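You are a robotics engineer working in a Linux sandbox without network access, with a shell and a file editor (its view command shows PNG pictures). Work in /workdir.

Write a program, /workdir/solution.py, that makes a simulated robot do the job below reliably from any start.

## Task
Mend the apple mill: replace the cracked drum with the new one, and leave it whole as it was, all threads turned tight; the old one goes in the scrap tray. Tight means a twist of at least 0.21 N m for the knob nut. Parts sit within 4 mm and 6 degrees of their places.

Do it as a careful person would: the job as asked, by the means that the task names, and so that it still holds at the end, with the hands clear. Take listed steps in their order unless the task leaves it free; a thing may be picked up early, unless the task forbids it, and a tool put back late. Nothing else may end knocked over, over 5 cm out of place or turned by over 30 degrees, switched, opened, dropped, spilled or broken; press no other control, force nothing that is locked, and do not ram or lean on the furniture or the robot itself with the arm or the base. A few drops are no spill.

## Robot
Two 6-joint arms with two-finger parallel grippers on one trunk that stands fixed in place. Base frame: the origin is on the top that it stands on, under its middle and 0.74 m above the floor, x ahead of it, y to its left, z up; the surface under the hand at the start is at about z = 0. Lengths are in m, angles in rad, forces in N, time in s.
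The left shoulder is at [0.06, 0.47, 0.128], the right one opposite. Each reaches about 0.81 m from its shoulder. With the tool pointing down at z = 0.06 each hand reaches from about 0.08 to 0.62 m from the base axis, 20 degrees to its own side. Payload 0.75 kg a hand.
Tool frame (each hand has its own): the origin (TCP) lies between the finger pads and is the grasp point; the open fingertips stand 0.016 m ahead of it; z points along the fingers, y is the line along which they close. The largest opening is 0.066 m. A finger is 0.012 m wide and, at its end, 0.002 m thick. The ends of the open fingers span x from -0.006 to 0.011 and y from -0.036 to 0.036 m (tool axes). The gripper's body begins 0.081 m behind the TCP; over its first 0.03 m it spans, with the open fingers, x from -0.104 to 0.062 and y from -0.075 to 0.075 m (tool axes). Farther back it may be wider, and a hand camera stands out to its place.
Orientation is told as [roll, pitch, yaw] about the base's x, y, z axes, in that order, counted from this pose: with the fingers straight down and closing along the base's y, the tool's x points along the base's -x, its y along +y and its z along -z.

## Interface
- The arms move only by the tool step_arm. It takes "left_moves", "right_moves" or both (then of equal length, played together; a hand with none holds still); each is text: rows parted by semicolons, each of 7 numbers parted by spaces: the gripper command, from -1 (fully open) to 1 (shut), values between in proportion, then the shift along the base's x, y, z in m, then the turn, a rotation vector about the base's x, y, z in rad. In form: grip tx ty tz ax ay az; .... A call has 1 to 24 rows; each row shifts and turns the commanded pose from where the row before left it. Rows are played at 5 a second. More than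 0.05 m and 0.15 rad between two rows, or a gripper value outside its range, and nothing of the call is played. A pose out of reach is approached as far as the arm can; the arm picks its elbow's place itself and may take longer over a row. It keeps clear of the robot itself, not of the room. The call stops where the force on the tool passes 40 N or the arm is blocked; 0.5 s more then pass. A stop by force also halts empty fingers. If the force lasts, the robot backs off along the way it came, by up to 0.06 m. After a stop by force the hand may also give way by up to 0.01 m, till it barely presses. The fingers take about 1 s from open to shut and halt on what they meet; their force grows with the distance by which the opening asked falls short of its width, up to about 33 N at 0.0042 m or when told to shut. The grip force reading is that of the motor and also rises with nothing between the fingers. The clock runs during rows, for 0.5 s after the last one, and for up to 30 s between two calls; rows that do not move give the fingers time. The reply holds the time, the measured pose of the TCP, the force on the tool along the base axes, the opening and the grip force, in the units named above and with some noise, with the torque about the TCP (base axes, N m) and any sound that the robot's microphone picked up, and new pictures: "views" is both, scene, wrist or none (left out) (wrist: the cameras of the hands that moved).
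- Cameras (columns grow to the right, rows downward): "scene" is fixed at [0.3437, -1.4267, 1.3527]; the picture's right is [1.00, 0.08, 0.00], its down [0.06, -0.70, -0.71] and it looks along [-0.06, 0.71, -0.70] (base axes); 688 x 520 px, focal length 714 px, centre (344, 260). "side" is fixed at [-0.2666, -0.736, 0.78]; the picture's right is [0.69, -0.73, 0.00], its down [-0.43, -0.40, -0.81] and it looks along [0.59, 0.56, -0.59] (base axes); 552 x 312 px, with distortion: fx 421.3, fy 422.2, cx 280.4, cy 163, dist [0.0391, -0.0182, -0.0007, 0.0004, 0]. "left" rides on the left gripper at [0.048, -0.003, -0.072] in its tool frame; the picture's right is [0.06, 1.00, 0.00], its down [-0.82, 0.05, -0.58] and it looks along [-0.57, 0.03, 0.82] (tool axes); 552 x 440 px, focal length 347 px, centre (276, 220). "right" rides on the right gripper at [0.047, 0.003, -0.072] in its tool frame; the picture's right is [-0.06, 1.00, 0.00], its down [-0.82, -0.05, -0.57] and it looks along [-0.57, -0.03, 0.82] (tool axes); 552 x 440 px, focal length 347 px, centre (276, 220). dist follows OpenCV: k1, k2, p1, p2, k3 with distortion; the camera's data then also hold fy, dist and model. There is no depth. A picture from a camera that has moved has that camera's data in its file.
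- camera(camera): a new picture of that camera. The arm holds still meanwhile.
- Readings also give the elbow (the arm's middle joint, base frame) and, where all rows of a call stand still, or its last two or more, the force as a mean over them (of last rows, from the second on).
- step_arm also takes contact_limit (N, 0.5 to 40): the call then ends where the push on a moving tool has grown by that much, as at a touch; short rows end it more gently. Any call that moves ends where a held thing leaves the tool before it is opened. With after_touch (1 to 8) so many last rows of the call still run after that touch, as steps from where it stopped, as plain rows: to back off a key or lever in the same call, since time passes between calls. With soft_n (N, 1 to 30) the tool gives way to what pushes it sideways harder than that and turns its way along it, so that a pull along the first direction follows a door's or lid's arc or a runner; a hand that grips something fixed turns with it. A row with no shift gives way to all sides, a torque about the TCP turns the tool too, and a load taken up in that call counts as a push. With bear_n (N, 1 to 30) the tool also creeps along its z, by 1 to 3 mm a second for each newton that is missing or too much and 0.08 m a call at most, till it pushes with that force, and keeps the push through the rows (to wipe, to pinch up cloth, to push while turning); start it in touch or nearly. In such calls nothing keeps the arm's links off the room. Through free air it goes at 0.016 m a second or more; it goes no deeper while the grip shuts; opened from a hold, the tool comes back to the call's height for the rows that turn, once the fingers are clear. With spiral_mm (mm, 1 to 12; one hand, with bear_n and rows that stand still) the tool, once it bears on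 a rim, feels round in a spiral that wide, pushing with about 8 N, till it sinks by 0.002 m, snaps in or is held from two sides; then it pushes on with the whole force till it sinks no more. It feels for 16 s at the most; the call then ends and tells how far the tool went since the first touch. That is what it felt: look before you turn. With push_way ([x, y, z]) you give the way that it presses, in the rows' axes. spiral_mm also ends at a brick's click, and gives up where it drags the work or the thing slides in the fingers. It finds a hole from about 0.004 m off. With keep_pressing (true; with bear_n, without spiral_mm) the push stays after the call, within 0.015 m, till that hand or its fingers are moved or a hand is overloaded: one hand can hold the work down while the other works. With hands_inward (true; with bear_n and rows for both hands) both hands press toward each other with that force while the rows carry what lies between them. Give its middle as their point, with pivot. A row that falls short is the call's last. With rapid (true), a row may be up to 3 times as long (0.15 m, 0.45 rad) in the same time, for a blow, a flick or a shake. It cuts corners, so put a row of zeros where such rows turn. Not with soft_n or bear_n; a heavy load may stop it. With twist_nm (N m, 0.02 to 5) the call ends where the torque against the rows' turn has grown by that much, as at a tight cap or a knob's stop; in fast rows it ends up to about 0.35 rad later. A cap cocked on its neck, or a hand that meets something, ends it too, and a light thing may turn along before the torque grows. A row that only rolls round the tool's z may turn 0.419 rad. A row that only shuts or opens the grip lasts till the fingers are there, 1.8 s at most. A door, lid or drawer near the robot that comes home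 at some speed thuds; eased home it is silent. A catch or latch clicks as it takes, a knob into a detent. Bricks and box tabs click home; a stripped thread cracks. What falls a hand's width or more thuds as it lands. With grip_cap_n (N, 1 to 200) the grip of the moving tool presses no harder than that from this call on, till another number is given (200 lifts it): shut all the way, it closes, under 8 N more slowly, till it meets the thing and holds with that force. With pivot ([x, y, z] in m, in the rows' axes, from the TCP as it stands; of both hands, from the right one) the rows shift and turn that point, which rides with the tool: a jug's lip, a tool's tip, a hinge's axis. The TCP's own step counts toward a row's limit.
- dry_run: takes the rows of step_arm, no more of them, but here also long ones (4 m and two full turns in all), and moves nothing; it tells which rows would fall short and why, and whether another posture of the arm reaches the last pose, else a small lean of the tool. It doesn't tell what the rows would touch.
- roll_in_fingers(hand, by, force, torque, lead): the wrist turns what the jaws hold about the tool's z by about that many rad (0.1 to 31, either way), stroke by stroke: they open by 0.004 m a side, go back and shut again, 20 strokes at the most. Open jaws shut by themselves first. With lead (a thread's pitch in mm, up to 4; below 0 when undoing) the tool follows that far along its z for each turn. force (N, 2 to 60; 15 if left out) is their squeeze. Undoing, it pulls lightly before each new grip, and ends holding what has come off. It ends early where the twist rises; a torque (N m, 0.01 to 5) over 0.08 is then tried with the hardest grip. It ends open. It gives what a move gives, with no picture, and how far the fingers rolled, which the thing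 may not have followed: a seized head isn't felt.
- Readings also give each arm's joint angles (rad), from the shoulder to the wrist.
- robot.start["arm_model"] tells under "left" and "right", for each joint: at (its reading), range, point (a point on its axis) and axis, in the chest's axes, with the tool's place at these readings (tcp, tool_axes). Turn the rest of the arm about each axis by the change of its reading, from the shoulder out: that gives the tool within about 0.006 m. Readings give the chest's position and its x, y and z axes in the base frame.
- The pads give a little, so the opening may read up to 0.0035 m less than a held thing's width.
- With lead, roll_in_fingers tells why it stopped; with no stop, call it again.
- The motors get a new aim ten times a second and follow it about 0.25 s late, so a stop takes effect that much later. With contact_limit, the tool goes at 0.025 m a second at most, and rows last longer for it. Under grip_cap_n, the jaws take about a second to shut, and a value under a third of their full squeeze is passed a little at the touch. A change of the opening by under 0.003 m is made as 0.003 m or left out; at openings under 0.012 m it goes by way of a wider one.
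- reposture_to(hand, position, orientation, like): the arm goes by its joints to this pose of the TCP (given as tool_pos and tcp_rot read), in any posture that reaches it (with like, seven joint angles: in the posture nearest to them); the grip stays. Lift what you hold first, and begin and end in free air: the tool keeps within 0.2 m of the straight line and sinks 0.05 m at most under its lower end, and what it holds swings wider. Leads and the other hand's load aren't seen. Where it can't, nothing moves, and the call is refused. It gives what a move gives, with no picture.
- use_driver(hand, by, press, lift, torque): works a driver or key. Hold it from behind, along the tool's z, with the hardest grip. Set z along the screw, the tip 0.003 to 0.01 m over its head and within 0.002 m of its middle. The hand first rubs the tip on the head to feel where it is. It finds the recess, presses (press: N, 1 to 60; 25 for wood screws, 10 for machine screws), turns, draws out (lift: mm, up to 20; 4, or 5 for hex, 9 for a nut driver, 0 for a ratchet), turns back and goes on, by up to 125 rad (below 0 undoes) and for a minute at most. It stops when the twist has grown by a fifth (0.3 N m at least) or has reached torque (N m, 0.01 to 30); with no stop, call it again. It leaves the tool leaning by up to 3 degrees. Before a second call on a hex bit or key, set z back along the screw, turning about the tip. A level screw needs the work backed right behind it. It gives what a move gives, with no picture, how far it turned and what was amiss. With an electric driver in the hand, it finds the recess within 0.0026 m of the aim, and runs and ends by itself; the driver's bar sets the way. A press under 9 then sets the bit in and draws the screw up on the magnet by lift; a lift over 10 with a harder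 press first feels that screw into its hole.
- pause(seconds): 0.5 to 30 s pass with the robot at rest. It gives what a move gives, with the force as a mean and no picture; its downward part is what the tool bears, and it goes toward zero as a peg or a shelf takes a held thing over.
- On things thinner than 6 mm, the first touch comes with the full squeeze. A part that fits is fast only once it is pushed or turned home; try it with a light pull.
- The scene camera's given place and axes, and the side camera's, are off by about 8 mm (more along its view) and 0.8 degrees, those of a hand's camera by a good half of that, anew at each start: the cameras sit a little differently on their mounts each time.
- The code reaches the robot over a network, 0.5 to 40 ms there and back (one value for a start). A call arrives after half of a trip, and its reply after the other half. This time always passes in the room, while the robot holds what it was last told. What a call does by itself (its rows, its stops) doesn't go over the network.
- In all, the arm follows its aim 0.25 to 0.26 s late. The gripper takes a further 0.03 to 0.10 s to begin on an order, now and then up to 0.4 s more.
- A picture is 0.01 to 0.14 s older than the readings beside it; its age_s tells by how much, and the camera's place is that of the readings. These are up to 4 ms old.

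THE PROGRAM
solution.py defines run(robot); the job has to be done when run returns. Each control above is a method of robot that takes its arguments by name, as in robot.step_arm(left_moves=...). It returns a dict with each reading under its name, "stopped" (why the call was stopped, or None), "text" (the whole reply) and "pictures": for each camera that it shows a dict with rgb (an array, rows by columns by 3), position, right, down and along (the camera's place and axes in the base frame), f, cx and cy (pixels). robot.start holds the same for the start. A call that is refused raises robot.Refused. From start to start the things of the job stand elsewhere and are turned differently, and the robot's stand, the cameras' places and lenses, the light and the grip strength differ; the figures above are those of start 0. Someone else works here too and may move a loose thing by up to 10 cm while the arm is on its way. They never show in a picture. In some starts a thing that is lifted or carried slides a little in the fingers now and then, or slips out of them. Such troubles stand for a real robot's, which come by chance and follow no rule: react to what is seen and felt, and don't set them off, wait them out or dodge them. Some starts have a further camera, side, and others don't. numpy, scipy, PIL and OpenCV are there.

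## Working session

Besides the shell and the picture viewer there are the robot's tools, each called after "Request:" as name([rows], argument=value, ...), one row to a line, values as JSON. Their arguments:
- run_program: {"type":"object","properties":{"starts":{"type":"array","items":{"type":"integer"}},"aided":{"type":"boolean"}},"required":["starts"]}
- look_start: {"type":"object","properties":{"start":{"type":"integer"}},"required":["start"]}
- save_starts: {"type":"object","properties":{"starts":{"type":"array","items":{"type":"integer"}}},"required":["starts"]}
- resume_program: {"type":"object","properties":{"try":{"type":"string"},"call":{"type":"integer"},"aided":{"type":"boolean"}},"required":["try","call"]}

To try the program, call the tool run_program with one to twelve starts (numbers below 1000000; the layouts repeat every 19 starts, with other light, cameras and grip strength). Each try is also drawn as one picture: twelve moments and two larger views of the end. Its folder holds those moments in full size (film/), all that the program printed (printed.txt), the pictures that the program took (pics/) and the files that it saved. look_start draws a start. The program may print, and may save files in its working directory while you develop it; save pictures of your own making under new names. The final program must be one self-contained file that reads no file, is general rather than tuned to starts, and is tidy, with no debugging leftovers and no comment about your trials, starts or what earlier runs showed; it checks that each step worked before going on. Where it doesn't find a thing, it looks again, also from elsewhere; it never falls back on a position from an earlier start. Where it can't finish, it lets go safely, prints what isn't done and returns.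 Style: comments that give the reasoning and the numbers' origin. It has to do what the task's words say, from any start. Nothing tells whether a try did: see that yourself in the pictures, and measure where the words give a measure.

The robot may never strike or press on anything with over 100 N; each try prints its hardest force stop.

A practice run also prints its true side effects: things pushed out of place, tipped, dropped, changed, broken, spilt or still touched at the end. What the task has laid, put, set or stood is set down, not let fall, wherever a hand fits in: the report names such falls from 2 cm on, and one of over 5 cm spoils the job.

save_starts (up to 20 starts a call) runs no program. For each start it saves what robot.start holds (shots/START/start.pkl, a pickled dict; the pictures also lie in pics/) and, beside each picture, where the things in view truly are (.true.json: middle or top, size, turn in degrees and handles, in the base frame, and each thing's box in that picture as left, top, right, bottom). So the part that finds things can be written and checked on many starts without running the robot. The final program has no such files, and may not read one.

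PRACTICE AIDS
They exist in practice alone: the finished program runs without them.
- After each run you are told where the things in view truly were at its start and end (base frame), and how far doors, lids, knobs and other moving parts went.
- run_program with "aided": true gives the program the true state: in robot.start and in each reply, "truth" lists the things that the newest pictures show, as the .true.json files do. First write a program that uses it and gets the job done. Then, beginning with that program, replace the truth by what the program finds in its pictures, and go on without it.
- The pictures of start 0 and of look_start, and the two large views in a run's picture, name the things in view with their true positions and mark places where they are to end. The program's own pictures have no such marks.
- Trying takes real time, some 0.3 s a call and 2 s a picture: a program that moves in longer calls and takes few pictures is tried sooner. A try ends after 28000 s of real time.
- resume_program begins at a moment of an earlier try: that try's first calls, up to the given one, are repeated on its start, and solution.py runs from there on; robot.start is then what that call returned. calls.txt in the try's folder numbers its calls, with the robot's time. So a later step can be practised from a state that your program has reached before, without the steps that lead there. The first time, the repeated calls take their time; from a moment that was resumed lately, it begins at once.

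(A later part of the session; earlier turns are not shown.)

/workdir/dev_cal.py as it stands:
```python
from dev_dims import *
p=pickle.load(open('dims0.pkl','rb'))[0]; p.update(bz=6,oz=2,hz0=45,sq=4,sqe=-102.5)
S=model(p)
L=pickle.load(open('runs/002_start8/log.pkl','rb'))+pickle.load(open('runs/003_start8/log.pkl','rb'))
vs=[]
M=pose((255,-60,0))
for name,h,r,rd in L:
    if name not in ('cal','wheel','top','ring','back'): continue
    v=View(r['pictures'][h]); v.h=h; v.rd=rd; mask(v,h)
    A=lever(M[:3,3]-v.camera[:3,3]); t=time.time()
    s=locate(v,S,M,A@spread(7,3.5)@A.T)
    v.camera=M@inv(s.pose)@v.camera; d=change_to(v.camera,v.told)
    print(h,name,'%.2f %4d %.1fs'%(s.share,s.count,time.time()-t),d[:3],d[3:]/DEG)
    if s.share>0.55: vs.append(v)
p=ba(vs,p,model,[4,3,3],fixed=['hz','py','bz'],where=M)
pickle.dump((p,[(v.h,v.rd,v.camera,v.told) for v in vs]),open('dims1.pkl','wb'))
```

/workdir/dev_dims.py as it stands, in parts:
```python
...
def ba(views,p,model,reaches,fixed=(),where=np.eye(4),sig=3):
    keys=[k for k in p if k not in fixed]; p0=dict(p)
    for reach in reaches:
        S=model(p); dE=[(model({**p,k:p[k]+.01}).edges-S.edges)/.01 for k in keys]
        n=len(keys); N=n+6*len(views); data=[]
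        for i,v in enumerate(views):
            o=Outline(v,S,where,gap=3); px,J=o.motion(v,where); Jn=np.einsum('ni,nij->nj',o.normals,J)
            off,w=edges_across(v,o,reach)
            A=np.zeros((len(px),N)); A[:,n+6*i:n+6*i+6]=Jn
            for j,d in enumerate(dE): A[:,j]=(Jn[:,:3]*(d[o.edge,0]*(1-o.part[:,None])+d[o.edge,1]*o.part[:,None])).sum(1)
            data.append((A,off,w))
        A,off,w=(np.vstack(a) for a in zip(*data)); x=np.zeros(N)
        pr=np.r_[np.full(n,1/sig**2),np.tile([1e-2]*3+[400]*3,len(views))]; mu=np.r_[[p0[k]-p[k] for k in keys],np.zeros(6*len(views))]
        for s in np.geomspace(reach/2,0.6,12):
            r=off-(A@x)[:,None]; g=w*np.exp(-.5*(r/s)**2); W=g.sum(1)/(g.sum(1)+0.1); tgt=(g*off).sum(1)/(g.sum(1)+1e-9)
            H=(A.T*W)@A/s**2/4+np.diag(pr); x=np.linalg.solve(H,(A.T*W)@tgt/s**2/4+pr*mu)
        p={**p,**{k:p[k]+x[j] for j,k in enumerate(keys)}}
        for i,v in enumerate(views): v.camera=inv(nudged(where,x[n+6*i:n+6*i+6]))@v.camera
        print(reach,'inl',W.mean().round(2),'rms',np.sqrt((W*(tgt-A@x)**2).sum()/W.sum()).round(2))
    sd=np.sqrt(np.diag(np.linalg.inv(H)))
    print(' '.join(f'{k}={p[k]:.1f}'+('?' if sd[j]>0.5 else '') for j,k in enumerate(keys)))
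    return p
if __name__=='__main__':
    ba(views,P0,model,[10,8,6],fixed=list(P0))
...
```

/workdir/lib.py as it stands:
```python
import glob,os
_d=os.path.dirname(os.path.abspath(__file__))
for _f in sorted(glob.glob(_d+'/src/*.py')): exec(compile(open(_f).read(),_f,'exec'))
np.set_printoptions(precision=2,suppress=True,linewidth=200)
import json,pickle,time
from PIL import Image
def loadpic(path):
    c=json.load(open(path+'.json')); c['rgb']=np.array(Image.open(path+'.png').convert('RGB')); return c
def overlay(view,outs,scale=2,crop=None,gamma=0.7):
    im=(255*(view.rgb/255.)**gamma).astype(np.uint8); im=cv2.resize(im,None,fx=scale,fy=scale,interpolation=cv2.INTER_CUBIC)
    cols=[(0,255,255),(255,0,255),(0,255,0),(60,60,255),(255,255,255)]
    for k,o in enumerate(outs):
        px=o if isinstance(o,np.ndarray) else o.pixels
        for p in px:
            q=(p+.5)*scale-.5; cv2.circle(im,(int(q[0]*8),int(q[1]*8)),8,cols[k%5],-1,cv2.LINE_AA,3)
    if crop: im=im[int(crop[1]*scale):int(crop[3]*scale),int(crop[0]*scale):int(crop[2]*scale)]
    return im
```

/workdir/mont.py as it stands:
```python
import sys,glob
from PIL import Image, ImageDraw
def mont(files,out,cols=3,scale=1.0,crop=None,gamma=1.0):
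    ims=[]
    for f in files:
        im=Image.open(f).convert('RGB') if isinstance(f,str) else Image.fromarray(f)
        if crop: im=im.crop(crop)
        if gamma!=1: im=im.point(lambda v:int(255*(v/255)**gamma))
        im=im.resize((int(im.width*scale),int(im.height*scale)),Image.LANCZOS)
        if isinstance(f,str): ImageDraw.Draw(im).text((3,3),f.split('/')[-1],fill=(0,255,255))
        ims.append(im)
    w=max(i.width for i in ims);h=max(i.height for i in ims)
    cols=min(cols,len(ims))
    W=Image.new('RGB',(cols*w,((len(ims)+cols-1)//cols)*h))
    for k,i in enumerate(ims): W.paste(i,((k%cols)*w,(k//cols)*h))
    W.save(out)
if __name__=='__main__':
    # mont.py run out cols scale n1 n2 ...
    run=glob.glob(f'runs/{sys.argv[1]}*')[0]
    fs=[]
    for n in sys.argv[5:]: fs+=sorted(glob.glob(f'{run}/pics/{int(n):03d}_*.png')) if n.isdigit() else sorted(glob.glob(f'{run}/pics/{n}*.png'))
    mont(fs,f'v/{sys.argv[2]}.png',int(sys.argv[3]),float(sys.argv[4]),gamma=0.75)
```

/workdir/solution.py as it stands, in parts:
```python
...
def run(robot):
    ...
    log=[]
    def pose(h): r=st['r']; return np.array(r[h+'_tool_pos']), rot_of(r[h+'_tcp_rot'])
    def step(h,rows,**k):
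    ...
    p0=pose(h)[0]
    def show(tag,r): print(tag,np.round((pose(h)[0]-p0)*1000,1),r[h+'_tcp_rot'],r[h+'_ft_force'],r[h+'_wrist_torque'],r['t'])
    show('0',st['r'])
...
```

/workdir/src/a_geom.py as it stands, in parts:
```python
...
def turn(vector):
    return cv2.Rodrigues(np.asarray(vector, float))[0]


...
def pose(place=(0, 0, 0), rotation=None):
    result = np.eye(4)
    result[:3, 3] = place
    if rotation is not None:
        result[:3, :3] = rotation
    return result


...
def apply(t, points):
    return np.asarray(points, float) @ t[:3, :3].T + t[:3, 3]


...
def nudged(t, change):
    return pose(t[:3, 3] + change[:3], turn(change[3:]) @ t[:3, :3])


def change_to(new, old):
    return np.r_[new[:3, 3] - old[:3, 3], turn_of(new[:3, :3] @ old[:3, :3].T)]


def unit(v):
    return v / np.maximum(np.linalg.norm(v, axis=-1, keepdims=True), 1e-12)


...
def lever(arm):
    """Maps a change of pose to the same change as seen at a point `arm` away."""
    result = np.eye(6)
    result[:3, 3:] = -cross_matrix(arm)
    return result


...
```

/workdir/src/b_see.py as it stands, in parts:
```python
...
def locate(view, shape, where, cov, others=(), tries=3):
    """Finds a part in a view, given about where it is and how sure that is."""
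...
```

```bash
cd /workdir; sed -i 's/v.camera=inv(nudged(where,x\[n+6\*i:n+6\*i+6\]))@v.camera/v.camera=where@inv(nudged(where,x[n+6*i:n+6*i+6]))@v.camera/' dev_dims.py; python3 dev_cal.py | tail -4
cat > dev_arm.py <<'EOF'
from lib import *
R0=np.diag([-1.,1,-1])
st=pickle.load(open('shots/8/start.pkl','rb'))
def tool(rd,h): return pose(np.array(rd[h+'_tool_pos'])*1000,Rotation.from_euler('xyz',rd[h+'_tcp_rot']).as_matrix()@R0)
# ideal kinematics
def chain(q,h):
    s=1 if h=='left' else -1
    m=st['arm_model'][h]; idx=[0,1,3,4,5,6]
    T=np.eye(4); pts=[];axs=[]
    for k,i in enumerate(idx):
        p=np.array(m['point'][i])*1000+[0,0,128]; a=unit(np.array(m['axis'][i]))
        pts.append(apply(T,p)); axs.append(T[:3,:3]@a)
        Rk=turn(a*(q[k]-m['at'][i])); T=T@pose(p-Rk@p,Rk)
    return T@pose(np.array(m['tcp'])*1000+[0,0,128],Rotation.from_matrix(np.array(m['tool_axes']).T).as_matrix()),np.array(pts),np.array(axs)
if __name__=='__main__':
  for h in ('left','right'):
    T,p,a=chain(np.zeros(6),h); print(h,T[:3].round(3).tolist(),p.round(1).tolist(),a.round(3).tolist())
  p,D=pickle.load(open('dims1.pkl','rb'))
  for h in ('left','right'):
    d=[x for x in D if x[0]==h]
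    Q=[np.delete(x[1][h+'_joint angles'],2) for x in d]
    print('fk err',np.std([change_to(chain(q,h)[0],tool(x[1],h)) for q,x in zip(Q,d)],0)*[1,1,1,57,57,57])
    rows=[];ys=[]
    for q,x in zip(Q,d):
        T,pts,ax=chain(q,h); cam=x[3]
        J=np.vstack([np.cross(ax,cam[:3,3]-pts).T,ax.T])
        # gravity lever: upper arm, forearm, hand
        ms=[((pts[1]+pts[2])/2,.8,1),((pts[2]+pts[4])/2,.9,2),(apply(T,(-8,0,-130)),0.9,5)]
        tau=np.array([sum(m*np.cross(c-pts[j],[0,0,-9.81])@ax[j]/1000 for c,m,l in ms if l>=j) for j in range(6)])
        rd=x[1]; Jt=np.vstack([np.cross(ax,T[:3,3]-pts).T/1000,ax.T]); tm=Jt.T@np.r_[rd[h+'_ft_force'],rd[h+'_wrist_torque']]
        rows.append(dict(off=J*DEG,mount=np.kron(np.eye(2),T[:3,:3])*[1,1,1,DEG,DEG,DEG],sag=J*tau*DEG,gain=J*(q-np.mean(Q,0))*DEG,fr=J*tm*DEG,base=lever(cam[:3,3]-pts[1])*[1,1,1,DEG,DEG,DEG],sgn=J*np.tanh(tau/.05)*DEG,tau=tau))
        ys.append(change_to(x[2],cam))
    W=np.tile([1/.3]*3+[1/.1/DEG]*3,len(d)); y=np.concatenate(ys)
    sg=dict(off=[3]*6,mount=[3,3,3,.4,.4,.4],sag=[1]*6,gain=[1]*6,fr=[1]*6,base=[2,2,2,.5,.5,.5],sgn=[1]*6)
    for ks in (['off','mount'],['off','mount','sag'],['off','mount','gain'],['off','mount','fr'],['off','mount','base'],['off','mount','sgn'],['off','mount','sag','sgn'],['off','mount','sag','sgn','fr'],['off','mount','sag','sgn','gain']):
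        A=np.vstack([np.hstack([r[k] for k in ks]) for r in rows]); s=np.concatenate([sg[k] for k in ks])
        x=np.linalg.solve((A.T*W**2)@A+np.diag(1/s**2.),(A.T*W**2)@y); r=(y-A@x).reshape(-1,6)*[1,1,1,57.3,57.3,57.3]
        print(h,ks,r.std(0),' '.join(str(x[i*6:i*6+6]) for i in range(len(ks))))
EOF
python3 dev_arm.py
```

```text
4 inl 0.79 rms 0.46
3 inl 0.79 rms 0.46
3 inl 0.79 rms 0.46
bx=74.8 by=74.6 ox=65.2 oy=64.1 orad=3.4 oz=3.3 wx=52.7 wy0=52.0 wy1=64.6 cbz0=48.5 cbz1=77.5 cbx=52.4 cbi=49.4 nw=6.6 nz=84.3? cw=6.8 cz=96.5 px=52.0 pz=126.2 hy=45.7 hx=71.8 fbx=31.9 ihx=66.0 ihy=40.0 ibx=26.1 iby=39.7 tx=26.1 ty=40.2 nr=7.9 nhr=15.3 nhz=188.4 ntz=205.8 wr=49.8 wi=40.1 wa=-96.8 wb=-85.5 hub=11.0 ha=-100.9 hb=-81.5 sw=4.0 sa=-94.1 sb=-88.7 sq=3.8 sqe=-102.7 hz0=51.0 hr=7.7 he=-127.7 rr=11.9 ra=-78.6 rb=-66.6 jr=6.0 je=68.4 dr=22.3 da=-52.8? db=51.8? sqs=-81.4
left [[1.0, 0.001, -0.001, 119.55], [-0.001, 1.0, 0.0, 470.034], [0.001, -0.0, 1.0, 927.729]] [[60.0, 470.0, 80.0], [60.0, 470.0, 128.0], [119.6, 470.0, 428.1], [119.5, 470.0, 628.0], [119.6, 470.0, 728.0], [119.6, 470.1, 832.7]] [[0.0, 0.0, -1.0], [-0.0, 1.0, 0.0], [-0.0, 1.0, -0.0], [0.0, -0.0, -1.0], [-0.0, 1.0, -0.0], [0.0, -0.0, -1.0]]
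right [[1.0, -0.001, -0.001, 119.372], [0.001, 1.0, 0.0, -469.969], [0.001, -0.0, 1.0, 927.703]] [[60.0, -470.0, 80.0], [60.0, -470.0, 128.0], [119.5, -470.0, 428.0], [119.5, -470.0, 628.0], [119.5, -470.0, 728.0], [119.4, -470.0, 832.7]] [[0.0, 0.0, 1.0], [0.0, 1.0, 0.0], [0.0, 1.0, -0.0], [-0.0, -0.0, 1.0], [-0.0, 1.0, -0.0], [-0.0, 0.0, 1.0]]
fk err [0.17 0.22 0.41 0.06 0.05 0.05]
left ['off', 'mount'] [0.58 1.03 1.08 0.18 0.18 0.19] [ 0.55 -0.07  0.07 -0.62 -1.   -0.6 ] [ 3.03  1.94 -3.12  0.37  0.25 -0.04]
left ['off', 'mount', 'sag'] [0.58 1.01 1.01 0.19 0.11 0.17] [ 0.55 -0.29  0.07 -0.59 -0.94 -0.61] [ 2.67  2.   -2.42  0.35  0.14 -0.04] [ 0.    0.03 -0.02  1.67  1.27 -0.28]
left ['off', 'mount', 'gain'] [0.55 0.93 0.92 0.16 0.12 0.16] [ 0.56 -0.29  0.37 -0.61 -1.1  -0.59] [ 2.61  2.12 -2.53  0.36  0.25 -0.03] [ 0.22 -0.35 -0.56 -0.82 -0.88 -0.04]
left ['off', 'mount', 'fr'] [0.57 0.89 0.87 0.21 0.18 0.19] [ 0.54 -0.11  0.19 -0.6  -1.07 -0.61] [ 3.04  1.93 -3.1   0.37  0.27 -0.05] [-0.01 -0.12  0.09 -0.02 -0.06  0.35]
left ['off', 'mount', 'base'] [0.49 1.04 0.86 0.17 0.16 0.17] [ 0.24  0.06  0.03 -0.31 -1.31 -0.82] [ 2.73  2.52 -3.57  0.46  0.21 -0.04] [-1.88  1.56  2.1   0.34 -0.23 -0.01]
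left ['off', 'mount', 'sgn'] [0.57 0.94 1.05 0.19 0.14 0.17] [ 0.55 -0.05 -0.02 -0.58 -1.   -0.6 ] [ 2.76  2.02 -2.62  0.35  0.14 -0.04] [ 0.   -0.01 -0.    0.22  0.25 -0.2 ]
left ['off', 'mount', 'sag', 'sgn'] [0.57 0.95 1.01 0.2  0.13 0.17] [ 0.55 -0.23  0.19 -0.57 -1.01 -0.6 ] [ 2.7   2.02 -2.44  0.34  0.15 -0.03] [ 0.    0.02 -0.05  0.85  0.31 -0.01] [ 0.   -0.03  0.02  0.12  0.22 -0.14]
left ['off', 'mount', 'sag', 'sgn', 'fr'] [0.55 0.85 0.83 0.2  0.12 0.17] [ 0.54 -0.18 -0.36 -0.55 -0.98 -0.62] [ 2.72  2.02 -2.52  0.33  0.12 -0.05] [ 0.    0.01  0.12  0.99  0.26 -0.01] [ 0.   -0.02 -0.04  0.12  0.14 -0.2 ] [-0.03 -0.12  0.09  0.1  -0.07  0.66]
left ['off', 'mount', 'sag', 'sgn', 'gain'] [0.53 0.96 0.76 0.13 0.13 0.16] [ 0.56  1.89 -3.94 -0.6  -0.59 -0.59] [ 2.11  2.15 -1.98  0.37  0.14 -0.03] [ 0.   -0.3   1.19 -0.03 -1.96 -0.01] [ 0.    0.21 -0.44  0.13 -0.24 -0.12] [ 0.39  1.37 -0.75 -0.42 -1.33 -0.  ]
fk err [0.17 0.24 0.26 0.06 0.04 0.07]
right ['off', 'mount'] [0.98 1.79 1.2  0.37 0.2  0.23] [ 1.25  0.98 -0.86 -5.62  0.91 -0.33] [-0.21 -0.39  2.19  0.32  0.33 -0.2 ]
right ['off', 'mount', 'sag'] [1.05 1.9  0.86 0.37 0.16 0.22] [ 1.25  1.29 -2.23 -5.6   0.93 -0.34] [-0.19 -0.31  1.85  0.34  0.24 -0.19] [ 0.   -0.04  0.35  0.38 -0.21  1.21]
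right ['off', 'mount', 'gain'] [0.84 1.59 0.99 0.28 0.13 0.3 ] [ 1.25  1.36 -0.69 -5.55  0.46 -0.41] [ 2.31 -0.18 -0.83  0.45  0.2  -0.15] [-1.82 -0.91 -0.46 -1.18 -0.18 -0.29]
right ['off', 'mount', 'fr'] [0.86 1.61 1.19 0.37 0.2  0.26] [ 1.22  1.06 -0.81 -5.61  0.9  -0.35] [-0.22 -0.28  1.85  0.31  0.27 -0.17] [ 0.31 -0.22  0.05 -0.42 -0.09  3.14]
right ['off', 'mount', 'base'] [0.72 0.81 0.77 0.25 0.13 0.21] [ 1.63 -1.03  0.09 -5.65  0.57 -0.12] [ 1.65  0.83  6.4   0.39 -0.12 -0.02] [ 4.68  1.36  7.28 -1.5   0.98  0.05]
right ['off', 'mount', 'sgn'] [0.96 1.75 1.23 0.38 0.2  0.2 ] [ 1.24  0.89 -0.83 -5.61  0.93 -0.33] [-0.23 -0.4   2.47  0.34  0.31 -0.2 ] [ 0.    0.1  -0.09  0.01  0.11  0.78]
right ['off', 'mount', 'sag', 'sgn'] [1.   1.81 0.88 0.38 0.2  0.19] [ 1.24  1.16 -2.24 -5.59  0.95 -0.34] [-0.15 -0.31  2.05  0.35  0.25 -0.18] [ 0.   -0.04  0.4   1.43 -1.97  0.02] [ 0.    0.13 -0.25 -0.14  0.3   0.72]
right ['off', 'mount', 'sag', 'sgn', 'fr'] [0.94 1.66 0.74 0.38 0.18 0.22] [ 1.2   1.28 -2.25 -5.57  0.98 -0.36] [-0.25 -0.1   1.79  0.35  0.17 -0.16] [ 0.   -0.06  0.41  1.24 -2.    0.03] [ 0.    0.14 -0.25 -0.06  0.26  0.81] [ 0.37  0.01  0.04 -0.38 -0.09  3.37]
right ['off', 'mount', 'sag', 'sgn', 'gain'] [0.83 1.33 0.88 0.27 0.17 0.26] [ 1.26  4.86 -3.17 -5.61  0.34 -0.42] [ 2.78 -0.17 -1.77  0.46  0.29 -0.14] [ 0.   -0.74  0.75 -1.57 -3.58  0.04] [ 0.    0.54 -0.35  0.    0.21  1.13] [-2.    3.16 -0.69 -1.84 -0.61 -0.29]
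```

```bash
cd /workdir; cat > dev_arm2.py <<'EOF'
from lib import *
import sys
R0=np.diag([-1.,1,-1])
def tool(rd,h): return pose(np.array(rd[h+'_tool_pos'])*1000,Rotation.from_euler('xyz',rd[h+'_tcp_rot']).as_matrix()@R0)
def chain(q,h,geo=np.zeros((6,6))):
    s=1 if h=='left' else -1
    P=np.array([[60,470*s,128],[60,470*s,128],[119.55,470*s,428],[119.55,470*s,628],[119.55,470*s,728],[119.55,470*s,832.7]]); A=np.array([-s*Z,Y,Y,-s*Z,Y,-s*Z])
    T=np.eye(4); pts=[];axs=[]
    for p,a,qq,g in zip(P,A,q,geo):
        G=turn(g[3:]*DEG); T=T@pose(p-G@p+g[:3],G)
        pts.append(apply(T,p)); axs.append(T[:3,:3]@a); Rk=turn(a*qq); T=T@pose(p-Rk@p,Rk)
    return T@pose((119.55,470*s,927.7)),np.array(pts),np.array(axs)
def analyse(D,M,sets):
  for h in ('left','right'):
    d=[x for x in D if x[0]==h]
    if not d: continue
    Q=[np.delete(x[1][h+'_joint angles'],2) for x in d]; pre=[]
    for q,x in zip(Q,d):
        T,pts,ax=chain(q,h)
        ms=[((pts[1]+pts[2])/2,.8,1),((pts[2]+pts[4])/2,.9,2),(apply(T,(-8,0,-130)),0.9,5)]
        tau=np.array([sum(m*np.cross(c-pts[j],[0,0,-9.81])@ax[j]/1000 for c,m,l in ms if l>=j) for j in range(6)])
        rd=x[1]; Jt=np.vstack([np.cross(ax,T[:3,3]-pts).T/1000,ax.T]); tm=Jt.T@np.r_[rd[h+'_ft_force'],rd[h+'_wrist_torque']]
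        pre.append((q,tau,tm,inv(T)@x[3],x[2]))
    sg=dict(off=[3]*6,mount=[3,3,3,.4,.4,.4],sag=[1]*6,gain=[1]*6,fr=[1]*6,base=[3,3,3,1,1,1],sgn=[1]*6,sin=[1]*6,cos=[1]*6,geo=[1,1,1,.3,.3,.3]*6,frs=[.5]*6)
    for ks in sets:
        s=np.concatenate([sg[k] for k in ks]); cut=np.cumsum([len(sg[k]) for k in ks])[:-1]
        def res(x,raw=False):
            p={k:np.zeros(len(v)) for k,v in sg.items()}; p.update(zip(ks,np.split(x,cut))); r=[]
            geo=p['geo'].reshape(6,6).copy(); geo[0]+=p['base']
            for q,tau,tm,mt,cam in pre:
                dq=p['off']+p['sag']*tau+p['gain']*(q-np.mean(Q,0))+p['fr']*tm+p['sgn']*np.tanh(tau/.05)+p['sin']*np.sin(q)+p['cos']*np.cos(q)+p['frs']*np.tanh(tm/[1,1,1,.1,.1,.02])
                T=chain(q+dq*DEG,h,geo)[0]@nudged(mt,p['mount']*[1,1,1,DEG,DEG,DEG])
                r.append(change_to(T@inv(cam)@M,M)/[1,1,1,DEG,DEG,DEG])
            r=np.array(r)
            return r if raw else np.r_[(r/[.3,.3,.3,.15,.15,.15]).ravel(),x/s]
        x=least_squares(res,np.zeros(len(s)),max_nfev=6).x
        print(h,ks,res(x,True).std(0),'\n     ',' '.join(str(a) for a in np.split(x,cut)))
if __name__=='__main__':
    p,D=pickle.load(open('dims1.pkl','rb'))
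    b=['off','mount']
    analyse(D,pose((255,-60,100)),[b,b+['sag'],b+['gain'],b+['fr'],b+['base'],b+['sin','cos'],b+['geo'],b+['sag','sgn']])
EOF
python3 dev_arm2.py
```

```text
left ['off', 'mount'] [0.46 0.94 0.61 0.18 0.19 0.17] 
      [ 0.45 -0.01  0.39 -0.48 -1.33 -0.65] [ 3.21  1.73 -4.98  0.32  0.22 -0.02]
left ['off', 'mount', 'sag'] [0.42 0.9  0.56 0.19 0.14 0.16] 
      [ 0.44 -0.38  0.03 -0.43 -1.24 -0.66] [ 2.64  1.73 -3.72  0.28  0.18 -0.02] [-0.    0.02  0.11  1.26 -0.14  0.15]
left ['off', 'mount', 'gain'] [0.39 0.87 0.51 0.17 0.16 0.16] 
      [ 0.43 -0.46  0.71 -0.44 -1.34 -0.66] [ 2.17  1.74 -2.74  0.28  0.29 -0.01] [ 0.32 -0.24 -0.41 -0.56 -0.51 -0.06]
left ['off', 'mount', 'fr'] [0.47 0.78 0.54 0.2  0.19 0.18] 
      [ 0.45 -0.07  0.53 -0.49 -1.42 -0.65] [ 3.25  1.7  -5.07  0.35  0.23 -0.02] [-0.05 -0.07  0.04  0.19 -0.01  0.3 ]
left ['off', 'mount', 'base'] [0.42 0.92 0.49 0.17 0.14 0.17] 
      [ 0.24 -0.56  0.45 -0.33 -1.58 -0.78] [ 3.    2.37 -4.19  0.43  0.16 -0.02] [-1.54  1.13  2.47  0.79 -0.02 -0.03]
left ['off', 'mount', 'sin', 'cos'] [0.39 0.79 0.5  0.16 0.14 0.15] 
      [ 1.11  1.29 -0.67  1.31 -0.03 -0.62] [ 1.88  1.79 -1.76  0.3   0.25 -0.02] [-0.41 -0.5   0.89 -0.47 -0.92 -0.  ] [-0.78 -1.64  0.62 -1.78  0.52 -0.06]
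left ['off', 'mount', 'geo'] [0.38 0.86 0.45 0.17 0.14 0.18] 
      [ 0.66 -0.41  0.53 -0.55 -1.63 -0.65] [ 2.9   2.19 -4.16  0.44  0.2  -0.04] [-0.73  0.87  0.45  0.46 -0.18 -0.01  1.44 -0.05  0.45 -0.37 -0.   -0.01 -0.1  -0.05 -0.4  -0.07  0.01  0.19 -0.33 -0.05 -0.62 -0.1   0.11  0.01 -0.35  0.12 -0.62  0.1  -0.02  0.01 -0.36  0.12 -0.46
 -0.11  0.04  0.01]
left ['off', 'mount', 'sag', 'sgn'] [0.4  0.85 0.55 0.19 0.16 0.15] 
      [ 0.43 -0.34  0.24 -0.41 -1.27 -0.66] [ 2.53  1.69 -3.64  0.26  0.18 -0.01] [-0.    0.02  0.06  0.4  -0.54 -0.  ] [ 0.   -0.04  0.03  0.15  0.1  -0.14]
right ['off', 'mount'] [0.49 0.96 1.26 0.41 0.27 0.22] 
      [ 1.42  0.54  0.   -5.74  0.3  -0.25] [-1.66 -0.83  1.05  0.23  0.56 -0.12]
right ['off', 'mount', 'sag'] [0.51 0.95 0.69 0.38 0.26 0.22] 
      [ 1.34  1.49  1.28 -5.67  0.54 -0.4 ] [-0.62 -0.52  1.35  0.3   0.36 -0.09] [ 0.   -0.12 -0.42 -0.38  0.44  1.27]
right ['off', 'mount', 'gain'] [0.5  0.89 0.74 0.35 0.17 0.27] 
      [ 1.33  1.06 -0.66 -5.63  0.65 -0.4 ] [ 0.46 -0.55  1.3   0.3   0.32 -0.08] [-0.81 -0.39  0.23 -0.51  0.29 -0.17]
right ['off', 'mount', 'fr'] [0.59 0.86 1.21 0.41 0.25 0.21] 
      [ 1.43  0.71 -0.13 -5.76  0.4  -0.26] [-1.45 -0.91  1.05  0.19  0.5  -0.1 ] [ 0.03 -0.23  0.02 -0.39 -0.03  0.36]
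right ['off', 'mount', 'base'] [0.61 0.51 0.76 0.27 0.13 0.2 ] 
      [ 1.36 -1.3   0.64 -5.65  0.43 -0.24] [ 1.52 -0.3   3.75  0.3  -0.05 -0.04] [ 3.56  4.06  4.61 -1.48  0.85  0.15]
right ['off', 'mount', 'sin', 'cos'] [0.54 0.71 0.69 0.35 0.15 0.24] 
      [ 3.19  1.6  -0.48 -5.67 -0.8  -0.02] [ 1.01 -0.54  0.84  0.29  0.26 -0.07] [-2.15 -0.57 -0.2  -0.6   1.46 -0.24] [-0.03 -0.44 -0.23  0.05 -0.44 -0.56]
right ['off', 'mount', 'geo'] [0.44 0.54 0.56 0.25 0.19 0.19] 
      [ 1.51 -0.53  0.56 -5.68  0.38 -0.79] [ 0.78 -0.12  4.27  0.34 -0.01 -0.05] [ 2.56  1.3   1.71 -0.63  0.63  0.02  2.21  0.3   1.76 -0.09 -0.01  0.02  0.11  0.3   0.68  0.28  0.01 -0.06 -0.24  0.3  -0.04  0.28  0.08 -0.06 -0.53  0.09 -0.05  0.26  0.   -0.06 -0.32  0.09  0.47
  0.25  0.06 -0.01]
right ['off', 'mount', 'sag', 'sgn'] [0.36 0.77 0.71 0.39 0.27 0.19] 
      [ 1.36  1.43  0.75 -5.68  0.7  -0.39] [-0.42 -0.47  1.92  0.29  0.32 -0.07] [ 0.   -0.12 -0.36  0.06 -1.06  0.04] [-0.    0.16  0.08 -0.06  0.24  0.8 ]
```

```bash
cd /workdir
cat > exp_id.py <<'EOF'
import pickle
def run(robot):
    R0=np.diag([-1.,1,-1])
    def tool(rd,h): return pose(np.array(rd[h+'_tool_pos'])*1000,Rotation.from_euler('xyz',rd[h+'_tcp_rot']).as_matrix()@R0)
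    def chain(q,h):
        s=1 if h=='left' else -1
        P=np.array([[60,470*s,128],[60,470*s,128],[119.55,470*s,428],[119.55,470*s,628],[119.55,470*s,728],[119.55,470*s,832.7]]); A=np.array([-s*Z,Y,Y,-s*Z,Y,-s*Z])
        T=np.eye(4)
        for p,a,qq in zip(P,A,q):
            Rk=turn(a*qq); T=T@pose(p-Rk@p,Rk)
        return T@pose((119.55,470*s,927.7))
    H=('left','right'); cmd={h:tool(robot.start,h) for h in H}; log=[]
    qc={h:np.delete(robot.start[h+'_joint angles'],2) for h in H}
    def go(qs,n,wait=0,**k):
        a={}
        for h in H:
            rows=[]
            for i in range(1,n+1):
                T=chain(qc[h]+(qs[h]-qc[h])*i/n,h); d=change_to(T,cmd[h]); cmd[h]=T
                rows.append('-1 '+' '.join('%.6f'%v for v in np.r_[d[:3]/1000,d[3:]]))
            a[h+'_moves']=';'.join(rows+['-1 0 0 0 0 0 0']*wait); qc[h]=qs[h]
        r=robot.step_arm(**a,**k); log.append((dict(qc),n,wait,{k:v for k,v in r.items() if k!='pictures'}))
    rng=np.random.default_rng(1)
    for base in ([0.8,-0.25,1.9,0,1.45,0.5],[1.1,0.1,1.2,0,1.8,0.9]):
        base=np.array(base)
        go({h:base+([0,0,0,0,0,0]) for h in H} if base[0]<1 else {'left':base-[.35,0,0,0,0,0],'right':base},16)
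        b=dict(qc)
        for i in range(22):
            amp=0.04 if i<12 else 0.008
            go({h:b[h]+rng.uniform(-1,1,6)*amp for h in H},2,wait=0)
            if i%2: go(dict(qc),1,wait=3)
    pickle.dump(log,open('log.pkl','wb'))
EOF
cat src/a_geom.py exp_id.py > solution.py
```

```text
(no output)
```

Request:
run_program(starts=[8,4,9])

```text
start 8: the program ran to its end; ended at 77 s after 68 calls; force stops 0; side effects: none; picture: runs/004_start8/film.png
truly, at the start (base frame, m): new drum middle [0.064, 0.144, 0.024], turned -124.0 degrees; spacer ring middle [0.255, -0.133, 0.089], turned 90.0 degrees; handwheel middle [0.255, -0.164, 0.09], turned 90.0 degrees; bearing cap middle [0.255, -0.002, 0.104], turned -90.0 degrees; bearing cap middle [0.255, -0.118, 0.104], turned -90.0 degrees; wooden hopper middle [0.255, -0.06, 0.146], turned -90.0 degrees; knob nut middle [0.291, -0.002, 0.166], turned -90.0 degrees; knob nut middle [0.219, -0.118, 0.166], turned -90.0 degrees; cracked drum middle [0.255, -0.077, 0.09], turned -90.0 degrees; scrap tray inside top [0.43, 0.2, 0.004], turned -90.0 degrees; drum stand middle [0.27, 0.19, 0.018], turned -90.0 degrees; leaflet middle [0.495, -0.257, 0.133], turned -95.0 degrees; scrap tray middle [0.43, 0.2, 0.013], turned -90.0 degrees; slotted block middle [0.23, -0.322, 0.009], turned -90.0 degrees
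truly, at the end (base frame, m): new drum middle [0.064, 0.144, 0.024], turned -124.0 degrees; spacer ring middle [0.255, -0.133, 0.089], turned 90.0 degrees; handwheel middle [0.255, -0.164, 0.09], turned 90.0 degrees; bearing cap middle [0.255, -0.002, 0.104], turned -90.0 degrees; bearing cap middle [0.255, -0.118, 0.104], turned -90.0 degrees; wooden hopper middle [0.255, -0.06, 0.146], turned -90.0 degrees; knob nut middle [0.291, -0.002, 0.166], turned -90.0 degrees; knob nut middle [0.219, -0.118, 0.166], turned -90.0 degrees; cracked drum middle [0.255, -0.077, 0.09], turned -90.0 degrees; scrap tray inside top [0.43, 0.2, 0.004], turned -90.0 degrees; drum stand middle [0.27, 0.19, 0.018], turned -90.0 degrees; scrap tray middle [0.43, 0.2, 0.013], turned -90.0 degrees; leaflet middle [0.495, -0.257, 0.133], turned -95.0 degrees; slotted block middle [0.23, -0.322, 0.009], turned -90.0 degrees

start 4: the program ran to its end; ended at 79 s after 68 calls; force stops 0; side effects: none; picture: runs/004_start4/film.png
truly, at the start (base frame, m): new drum middle [0.104, -0.141, 0.024], turned -105.0 degrees; spacer ring middle [0.255, -0.133, 0.089], turned 90.0 degrees; handwheel middle [0.255, -0.164, 0.09], turned 90.0 degrees; bearing cap middle [0.255, -0.002, 0.104], turned -90.0 degrees; bearing cap middle [0.255, -0.118, 0.104], turned -90.0 degrees; wooden hopper middle [0.255, -0.06, 0.146], turned -90.0 degrees; knob nut middle [0.291, -0.002, 0.166], turned -90.0 degrees; knob nut middle [0.219, -0.118, 0.166], turned -90.0 degrees; cracked drum middle [0.255, -0.077, 0.09], turned -90.0 degrees; scrap tray inside top [0.43, 0.2, 0.004], turned -90.0 degrees; drum stand middle [0.27, 0.19, 0.018], turned -90.0 degrees; slotted block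 middle [0.23, -0.322, 0.009], turned -90.0 degrees; scrap tray middle [0.43, 0.2, 0.013], turned -90.0 degrees
truly, at the end (base frame, m): new drum middle [0.104, -0.141, 0.024], turned -105.0 degrees; spacer ring middle [0.255, -0.133, 0.089], turned 90.0 degrees; handwheel middle [0.255, -0.164, 0.09], turned 90.0 degrees; bearing cap middle [0.255, -0.002, 0.104], turned -90.0 degrees; bearing cap middle [0.255, -0.118, 0.104], turned -90.0 degrees; wooden hopper middle [0.255, -0.06, 0.146], turned -90.0 degrees; knob nut middle [0.291, -0.002, 0.166], turned -90.0 degrees; knob nut middle [0.219, -0.118, 0.166], turned -90.0 degrees; cracked drum middle [0.255, -0.077, 0.09], turned -90.0 degrees; scrap tray inside top [0.43, 0.2, 0.004], turned -90.0 degrees; drum stand middle [0.27, 0.19, 0.018], turned -90.0 degrees; scrap tray middle [0.43, 0.2, 0.013], turned -90.0 degrees; slotted block middle [0.23, -0.322, 0.009], turned -90.0 degrees

start 9: the program ran to its end; ended at 79 s after 68 calls; force stops 0; side effects: none; picture: runs/004_start9/film.png
truly, at the start (base frame, m): new drum middle [0.25, 0.073, 0.024], turned 146.0 degrees; handwheel middle [0.255, -0.164, 0.09], turned 90.0 degrees; bearing cap middle [0.255, -0.002, 0.104], turned -90.0 degrees; bearing cap middle [0.255, -0.118, 0.104], turned -90.0 degrees; wooden hopper middle [0.255, -0.06, 0.146], turned -90.0 degrees; knob nut middle [0.291, -0.002, 0.166], turned -90.0 degrees; knob nut middle [0.219, -0.118, 0.166], turned -90.0 degrees; cracked drum middle [0.255, -0.077, 0.09], turned -90.0 degrees; scrap tray inside top [0.43, 0.2, 0.004], turned -90.0 degrees; drum stand middle [0.27, 0.19, 0.018], turned -90.0 degrees; slotted block middle [0.23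, -0.322, 0.009], turned -90.0 degrees; leaflet middle [0.547, -0.348, 0.133], turned -97.0 degrees; scrap tray middle [0.43, 0.2, 0.013], turned -90.0 degrees
truly, at the end (base frame, m): new drum middle [0.25, 0.073, 0.024], turned 146.0 degrees; spacer ring middle [0.255, -0.132, 0.089], turned 90.0 degrees; handwheel middle [0.255, -0.164, 0.09], turned 90.0 degrees; bearing cap middle [0.255, -0.002, 0.104], turned -90.0 degrees; bearing cap middle [0.255, -0.118, 0.104], turned -90.0 degrees; wooden hopper middle [0.255, -0.06, 0.146], turned -90.0 degrees; knob nut middle [0.291, -0.002, 0.166], turned -90.0 degrees; knob nut middle [0.219, -0.118, 0.166], turned -90.0 degrees; cracked drum middle [0.255, -0.077, 0.09], turned -90.0 degrees; scrap tray inside top [0.43, 0.2, 0.004], turned -90.0 degrees; drum stand middle [0.27, 0.19, 0.018], turned -90.0 degrees; scrap tray middle [0.43, 0.2, 0.013], turned -90.0 degrees; slotted block middle [0.23, -0.322, 0.009], turned -90.0 degrees; leaflet middle [0.547, -0.348, 0.133], turned -97.0 degrees
```

```bash
cd /workdir; cat > dev_id.py <<'EOF'
from dev_arm2 import *
for run in ('004_start8','004_start4','004_start9'):
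  L=pickle.load(open(f'runs/{run}/log.pkl','rb'))
  for h in ('left','right'):
    lag=[];tau=[];dq=[];w=[];qe=[];prev=None;Q=[]
    for qc,n,wait,r in L:
        q0=np.delete(r[h+'_joint angles'],2); q=q0.copy(); Tm=tool(r,h)
        for _ in range(3):
            T,pts,ax=chain(q,h); J=np.vstack([np.cross(ax,T[:3,3]-pts).T,ax.T]); q=q+np.linalg.solve(J,change_to(Tm,T))
        J[:3]/=1000
        lag.append(qc[h]-q); tau.append(-J.T@np.r_[r.get(h+'_mean force',r[h+'_ft_force']),r[h+'_wrist_torque']]); dq.append(q-prev if prev is not None else q*0); prev=q; w.append(wait); qe.append(q-q0)
    lag,tau,dq,w=map(np.array,(lag,tau,dq,w)); lag*=1000;dq*=1000
    print(run,h,'q ik - q read',np.std(qe,0)*1000)
    for half in (slice(1,34),slice(35,68)):
      o=[]
      for j in range(6):
        l,t,d,ww=lag[half,j],tau[half,j],dq[half,j],w[half]
        k,c=np.polyfit(t,l,1); m=(abs(d)>6)&(ww==0)
        A=np.c_[np.sign(d[m]),np.ones(m.sum())]; x=np.linalg.lstsq(A,l[m],rcond=None)[0]
        cr=np.mean((d*np.sign(l-x[1]))[ww>0])
        o.append('kp%5.0f c%4.1f e%.1f|d%4.1f m%4.1f e%.1f cr%.1f'%(1000/k,c,np.std(l-k*t-c),x[0],x[1],np.std(l[m]-A@x),cr))
      print('   '+'\n   '.join(' ;  '.join(o[i:i+3]) for i in (0,3)))
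EOF
python3 dev_id.py
```

```text
004_start8 left q ik - q read [0.64 0.84 1.15 0.94 0.98 1.  ]
   kp  120 c 9.0 e2.8|d 2.4 m 9.3 e1.8 cr-0.2 ;  kp  171 c 7.2 e5.4|d 8.4 m 8.8 e1.0 cr0.5 ;  kp  252 c-4.0 e2.6|d 7.6 m-3.9 e1.6 cr0.6
   kp  358 c-10.2 e2.7|d 2.5 m-10.4 e2.4 cr0.3 ;  kp  454 c-7.0 e4.3|d 4.9 m-4.9 e2.7 cr0.5 ;  kp   18 c11.1 e3.1|d 2.2 m11.8 e3.3 cr0.2
   kp  283 c 2.3 e2.1|d 1.7 m 2.2 e1.8 cr-0.0 ;  kp  496 c 6.2 e7.4|d11.3 m 2.4 e2.5 cr0.8 ;  kp  365 c-6.6 e4.1|d 5.3 m-7.0 e4.4 cr0.7
   kp   96 c-2.8 e3.1|d 2.3 m-2.8 e2.7 cr0.3 ;  kp 2134 c 3.0 e4.9|d 4.7 m 4.1 e3.3 cr1.5 ;  kp   15 c 2.1 e2.9|d 1.9 m 2.5 e2.9 cr-0.3
004_start8 right q ik - q read [0.77 0.82 0.83 0.82 0.92 0.93]
   kp   72 c 9.7 e2.9|d 2.1 m 9.6 e2.2 cr0.2 ;  kp  111 c11.7 e6.1|d 9.6 m 9.4 e1.8 cr0.5 ;  kp  275 c-1.2 e2.2|d 6.0 m-1.2 e2.3 cr0.5
   kp   56 c-10.6 e3.0|d 2.2 m-11.3 e3.0 cr1.1 ;  kp  559 c-9.9 e3.8|d 3.7 m-9.5 e2.6 cr0.7 ;  kp  296 c11.7 e4.0|d 1.9 m12.1 e4.3 cr-0.1
   kp  236 c 1.9 e2.4|d 2.8 m 1.4 e1.4 cr0.6 ;  kp  253 c 3.6 e7.7|d11.5 m 0.1 e2.3 cr0.7 ;  kp  505 c-1.1 e3.1|d 5.0 m-1.5 e3.0 cr1.4
   kp  158 c-1.3 e2.9|d 2.2 m-1.2 e2.3 cr0.1 ;  kp  987 c-1.6 e3.6|d 4.3 m-1.1 e1.7 cr-0.1 ;  kp   21 c 0.6 e3.3|d 3.8 m 0.3 e2.3 cr0.9
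004_start4 left q ik - q read [0.8  0.83 1.01 0.92 0.93 1.03]
   kp  277 c 9.6 e3.0|d 1.7 m10.0 e1.7 cr-0.4 ;  kp  166 c 9.4 e5.4|d 8.1 m10.9 e2.2 cr-0.1 ;  kp  244 c-2.1 e3.1|d 7.8 m-2.6 e2.6 cr0.7
   kp   78 c-11.2 e2.9|d 3.3 m-12.0 e2.3 cr0.6 ;  kp  605 c-8.8 e3.8|d 3.7 m-8.2 e3.1 cr-0.7 ;  kp   17 c10.6 e3.7|d 4.2 m10.0 e2.1 cr-0.9
   kp  404 c 3.8 e2.2|d 1.4 m 3.8 e1.9 cr-0.4 ;  kp 1140 c 6.9 e7.6|d11.1 m 3.2 e2.2 cr0.4 ;  kp  395 c-5.4 e4.0|d 6.0 m-6.7 e3.3 cr0.6
   kp   60 c-3.1 e2.4|d 2.1 m-3.7 e2.7 cr0.1 ;  kp 1201 c 2.7 e5.1|d 4.0 m 2.1 e4.6 cr0.5 ;  kp   14 c 2.3 e3.8|d 2.8 m 2.8 e3.0 cr0.1
004_start4 right q ik - q read [0.78 0.8  0.96 0.82 0.97 0.91]
   kp 2485 c 7.8 e3.3|d 2.3 m 8.5 e3.1 cr-0.1 ;  kp  133 c 9.0 e5.6|d 9.3 m 7.9 e2.2 cr0.3 ;  kp  266 c-3.3 e2.6|d 5.2 m-3.3 e2.8 cr0.2
   kp   72 c-7.9 e3.1|d 4.1 m-9.4 e2.4 cr0.3 ;  kp11987 c-6.3 e3.3|d 2.6 m-6.0 e2.7 cr-0.1 ;  kp  -32 c11.3 e3.3|d 1.6 m12.3 e3.5 cr0.5
   kp  451 c 1.7 e2.3|d 2.4 m 0.5 e1.7 cr0.7 ;  kp  244 c 1.9 e6.8|d10.3 m-1.6 e1.7 cr0.8 ;  kp  425 c-2.4 e4.4|d 5.0 m-4.0 e2.7 cr0.5
   kp   72 c-0.6 e3.2|d 4.2 m-2.0 e3.2 cr1.5 ;  kp 1004 c 1.0 e3.9|d 3.5 m 2.1 e2.2 cr-0.1 ;  kp   94 c 3.1 e3.5|d 3.3 m 3.3 e2.5 cr0.3
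004_start9 left q ik - q read [0.76 0.72 0.83 0.76 1.   0.89]
   kp  548 c 9.9 e2.9|d 2.1 m10.3 e1.2 cr0.3 ;  kp  138 c11.9 e5.2|d 7.4 m11.6 e1.7 cr0.5 ;  kp  280 c-4.0 e3.0|d 5.3 m-2.5 e0.9 cr0.4
   kp   92 c-11.9 e2.2|d 2.4 m-11.9 e1.9 cr-0.0 ;  kp 1360 c-8.2 e3.0|d 1.8 m-8.0 e2.7 cr0.4 ;  kp   26 c11.1 e2.8|d 2.4 m11.9 e2.7 cr-0.5
   kp  247 c 4.4 e2.0|d 1.8 m 4.4 e1.6 cr0.2 ;  kp -428 c 6.2 e7.3|d 9.0 m 3.6 e2.7 cr0.0 ;  kp  384 c-4.5 e4.9|d 6.5 m-5.8 e3.8 cr0.9
   kp  103 c-3.3 e2.4|d 1.5 m-3.7 e2.2 cr-0.6 ;  kp 1004 c 1.8 e3.9|d 3.6 m 1.6 e3.2 cr0.9 ;  kp   16 c 3.4 e3.7|d 3.1 m 5.1 e2.1 cr-0.0
004_start9 right q ik - q read [0.84 0.88 0.94 0.85 1.   0.99]
   kp  116 c 3.4 e3.2|d 1.8 m 4.3 e1.7 cr0.4 ;  kp  136 c 8.4 e6.2|d10.1 m 6.9 e2.8 cr1.1 ;  kp  260 c-4.0 e2.9|d 6.5 m-4.0 e2.9 cr0.3
   kp  148 c-3.5 e3.0|d 3.0 m-5.3 e2.1 cr0.2 ;  kp  490 c-4.6 e3.7|d 4.2 m-4.1 e2.9 cr1.0 ;  kp   54 c 2.3 e3.7|d 2.1 m 2.6 e3.3 cr-1.0
   kp  248 c-1.1 e2.5|d 2.2 m-1.4 e1.0 cr-0.1 ;  kp  490 c 0.1 e8.4|d12.0 m-3.5 e2.4 cr0.4 ;  kp  299 c-2.4 e4.3|d 8.7 m-1.9 e5.6 cr0.3
   kp  297 c 2.8 e3.2|d 2.4 m 1.4 e3.1 cr-0.6 ;  kp-4581 c 1.1 e4.0|d 3.0 m 0.6 e4.2 cr-0.5 ;  kp   33 c-0.2 e2.8|d 2.6 m-1.0 e2.4 cr0.1
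```

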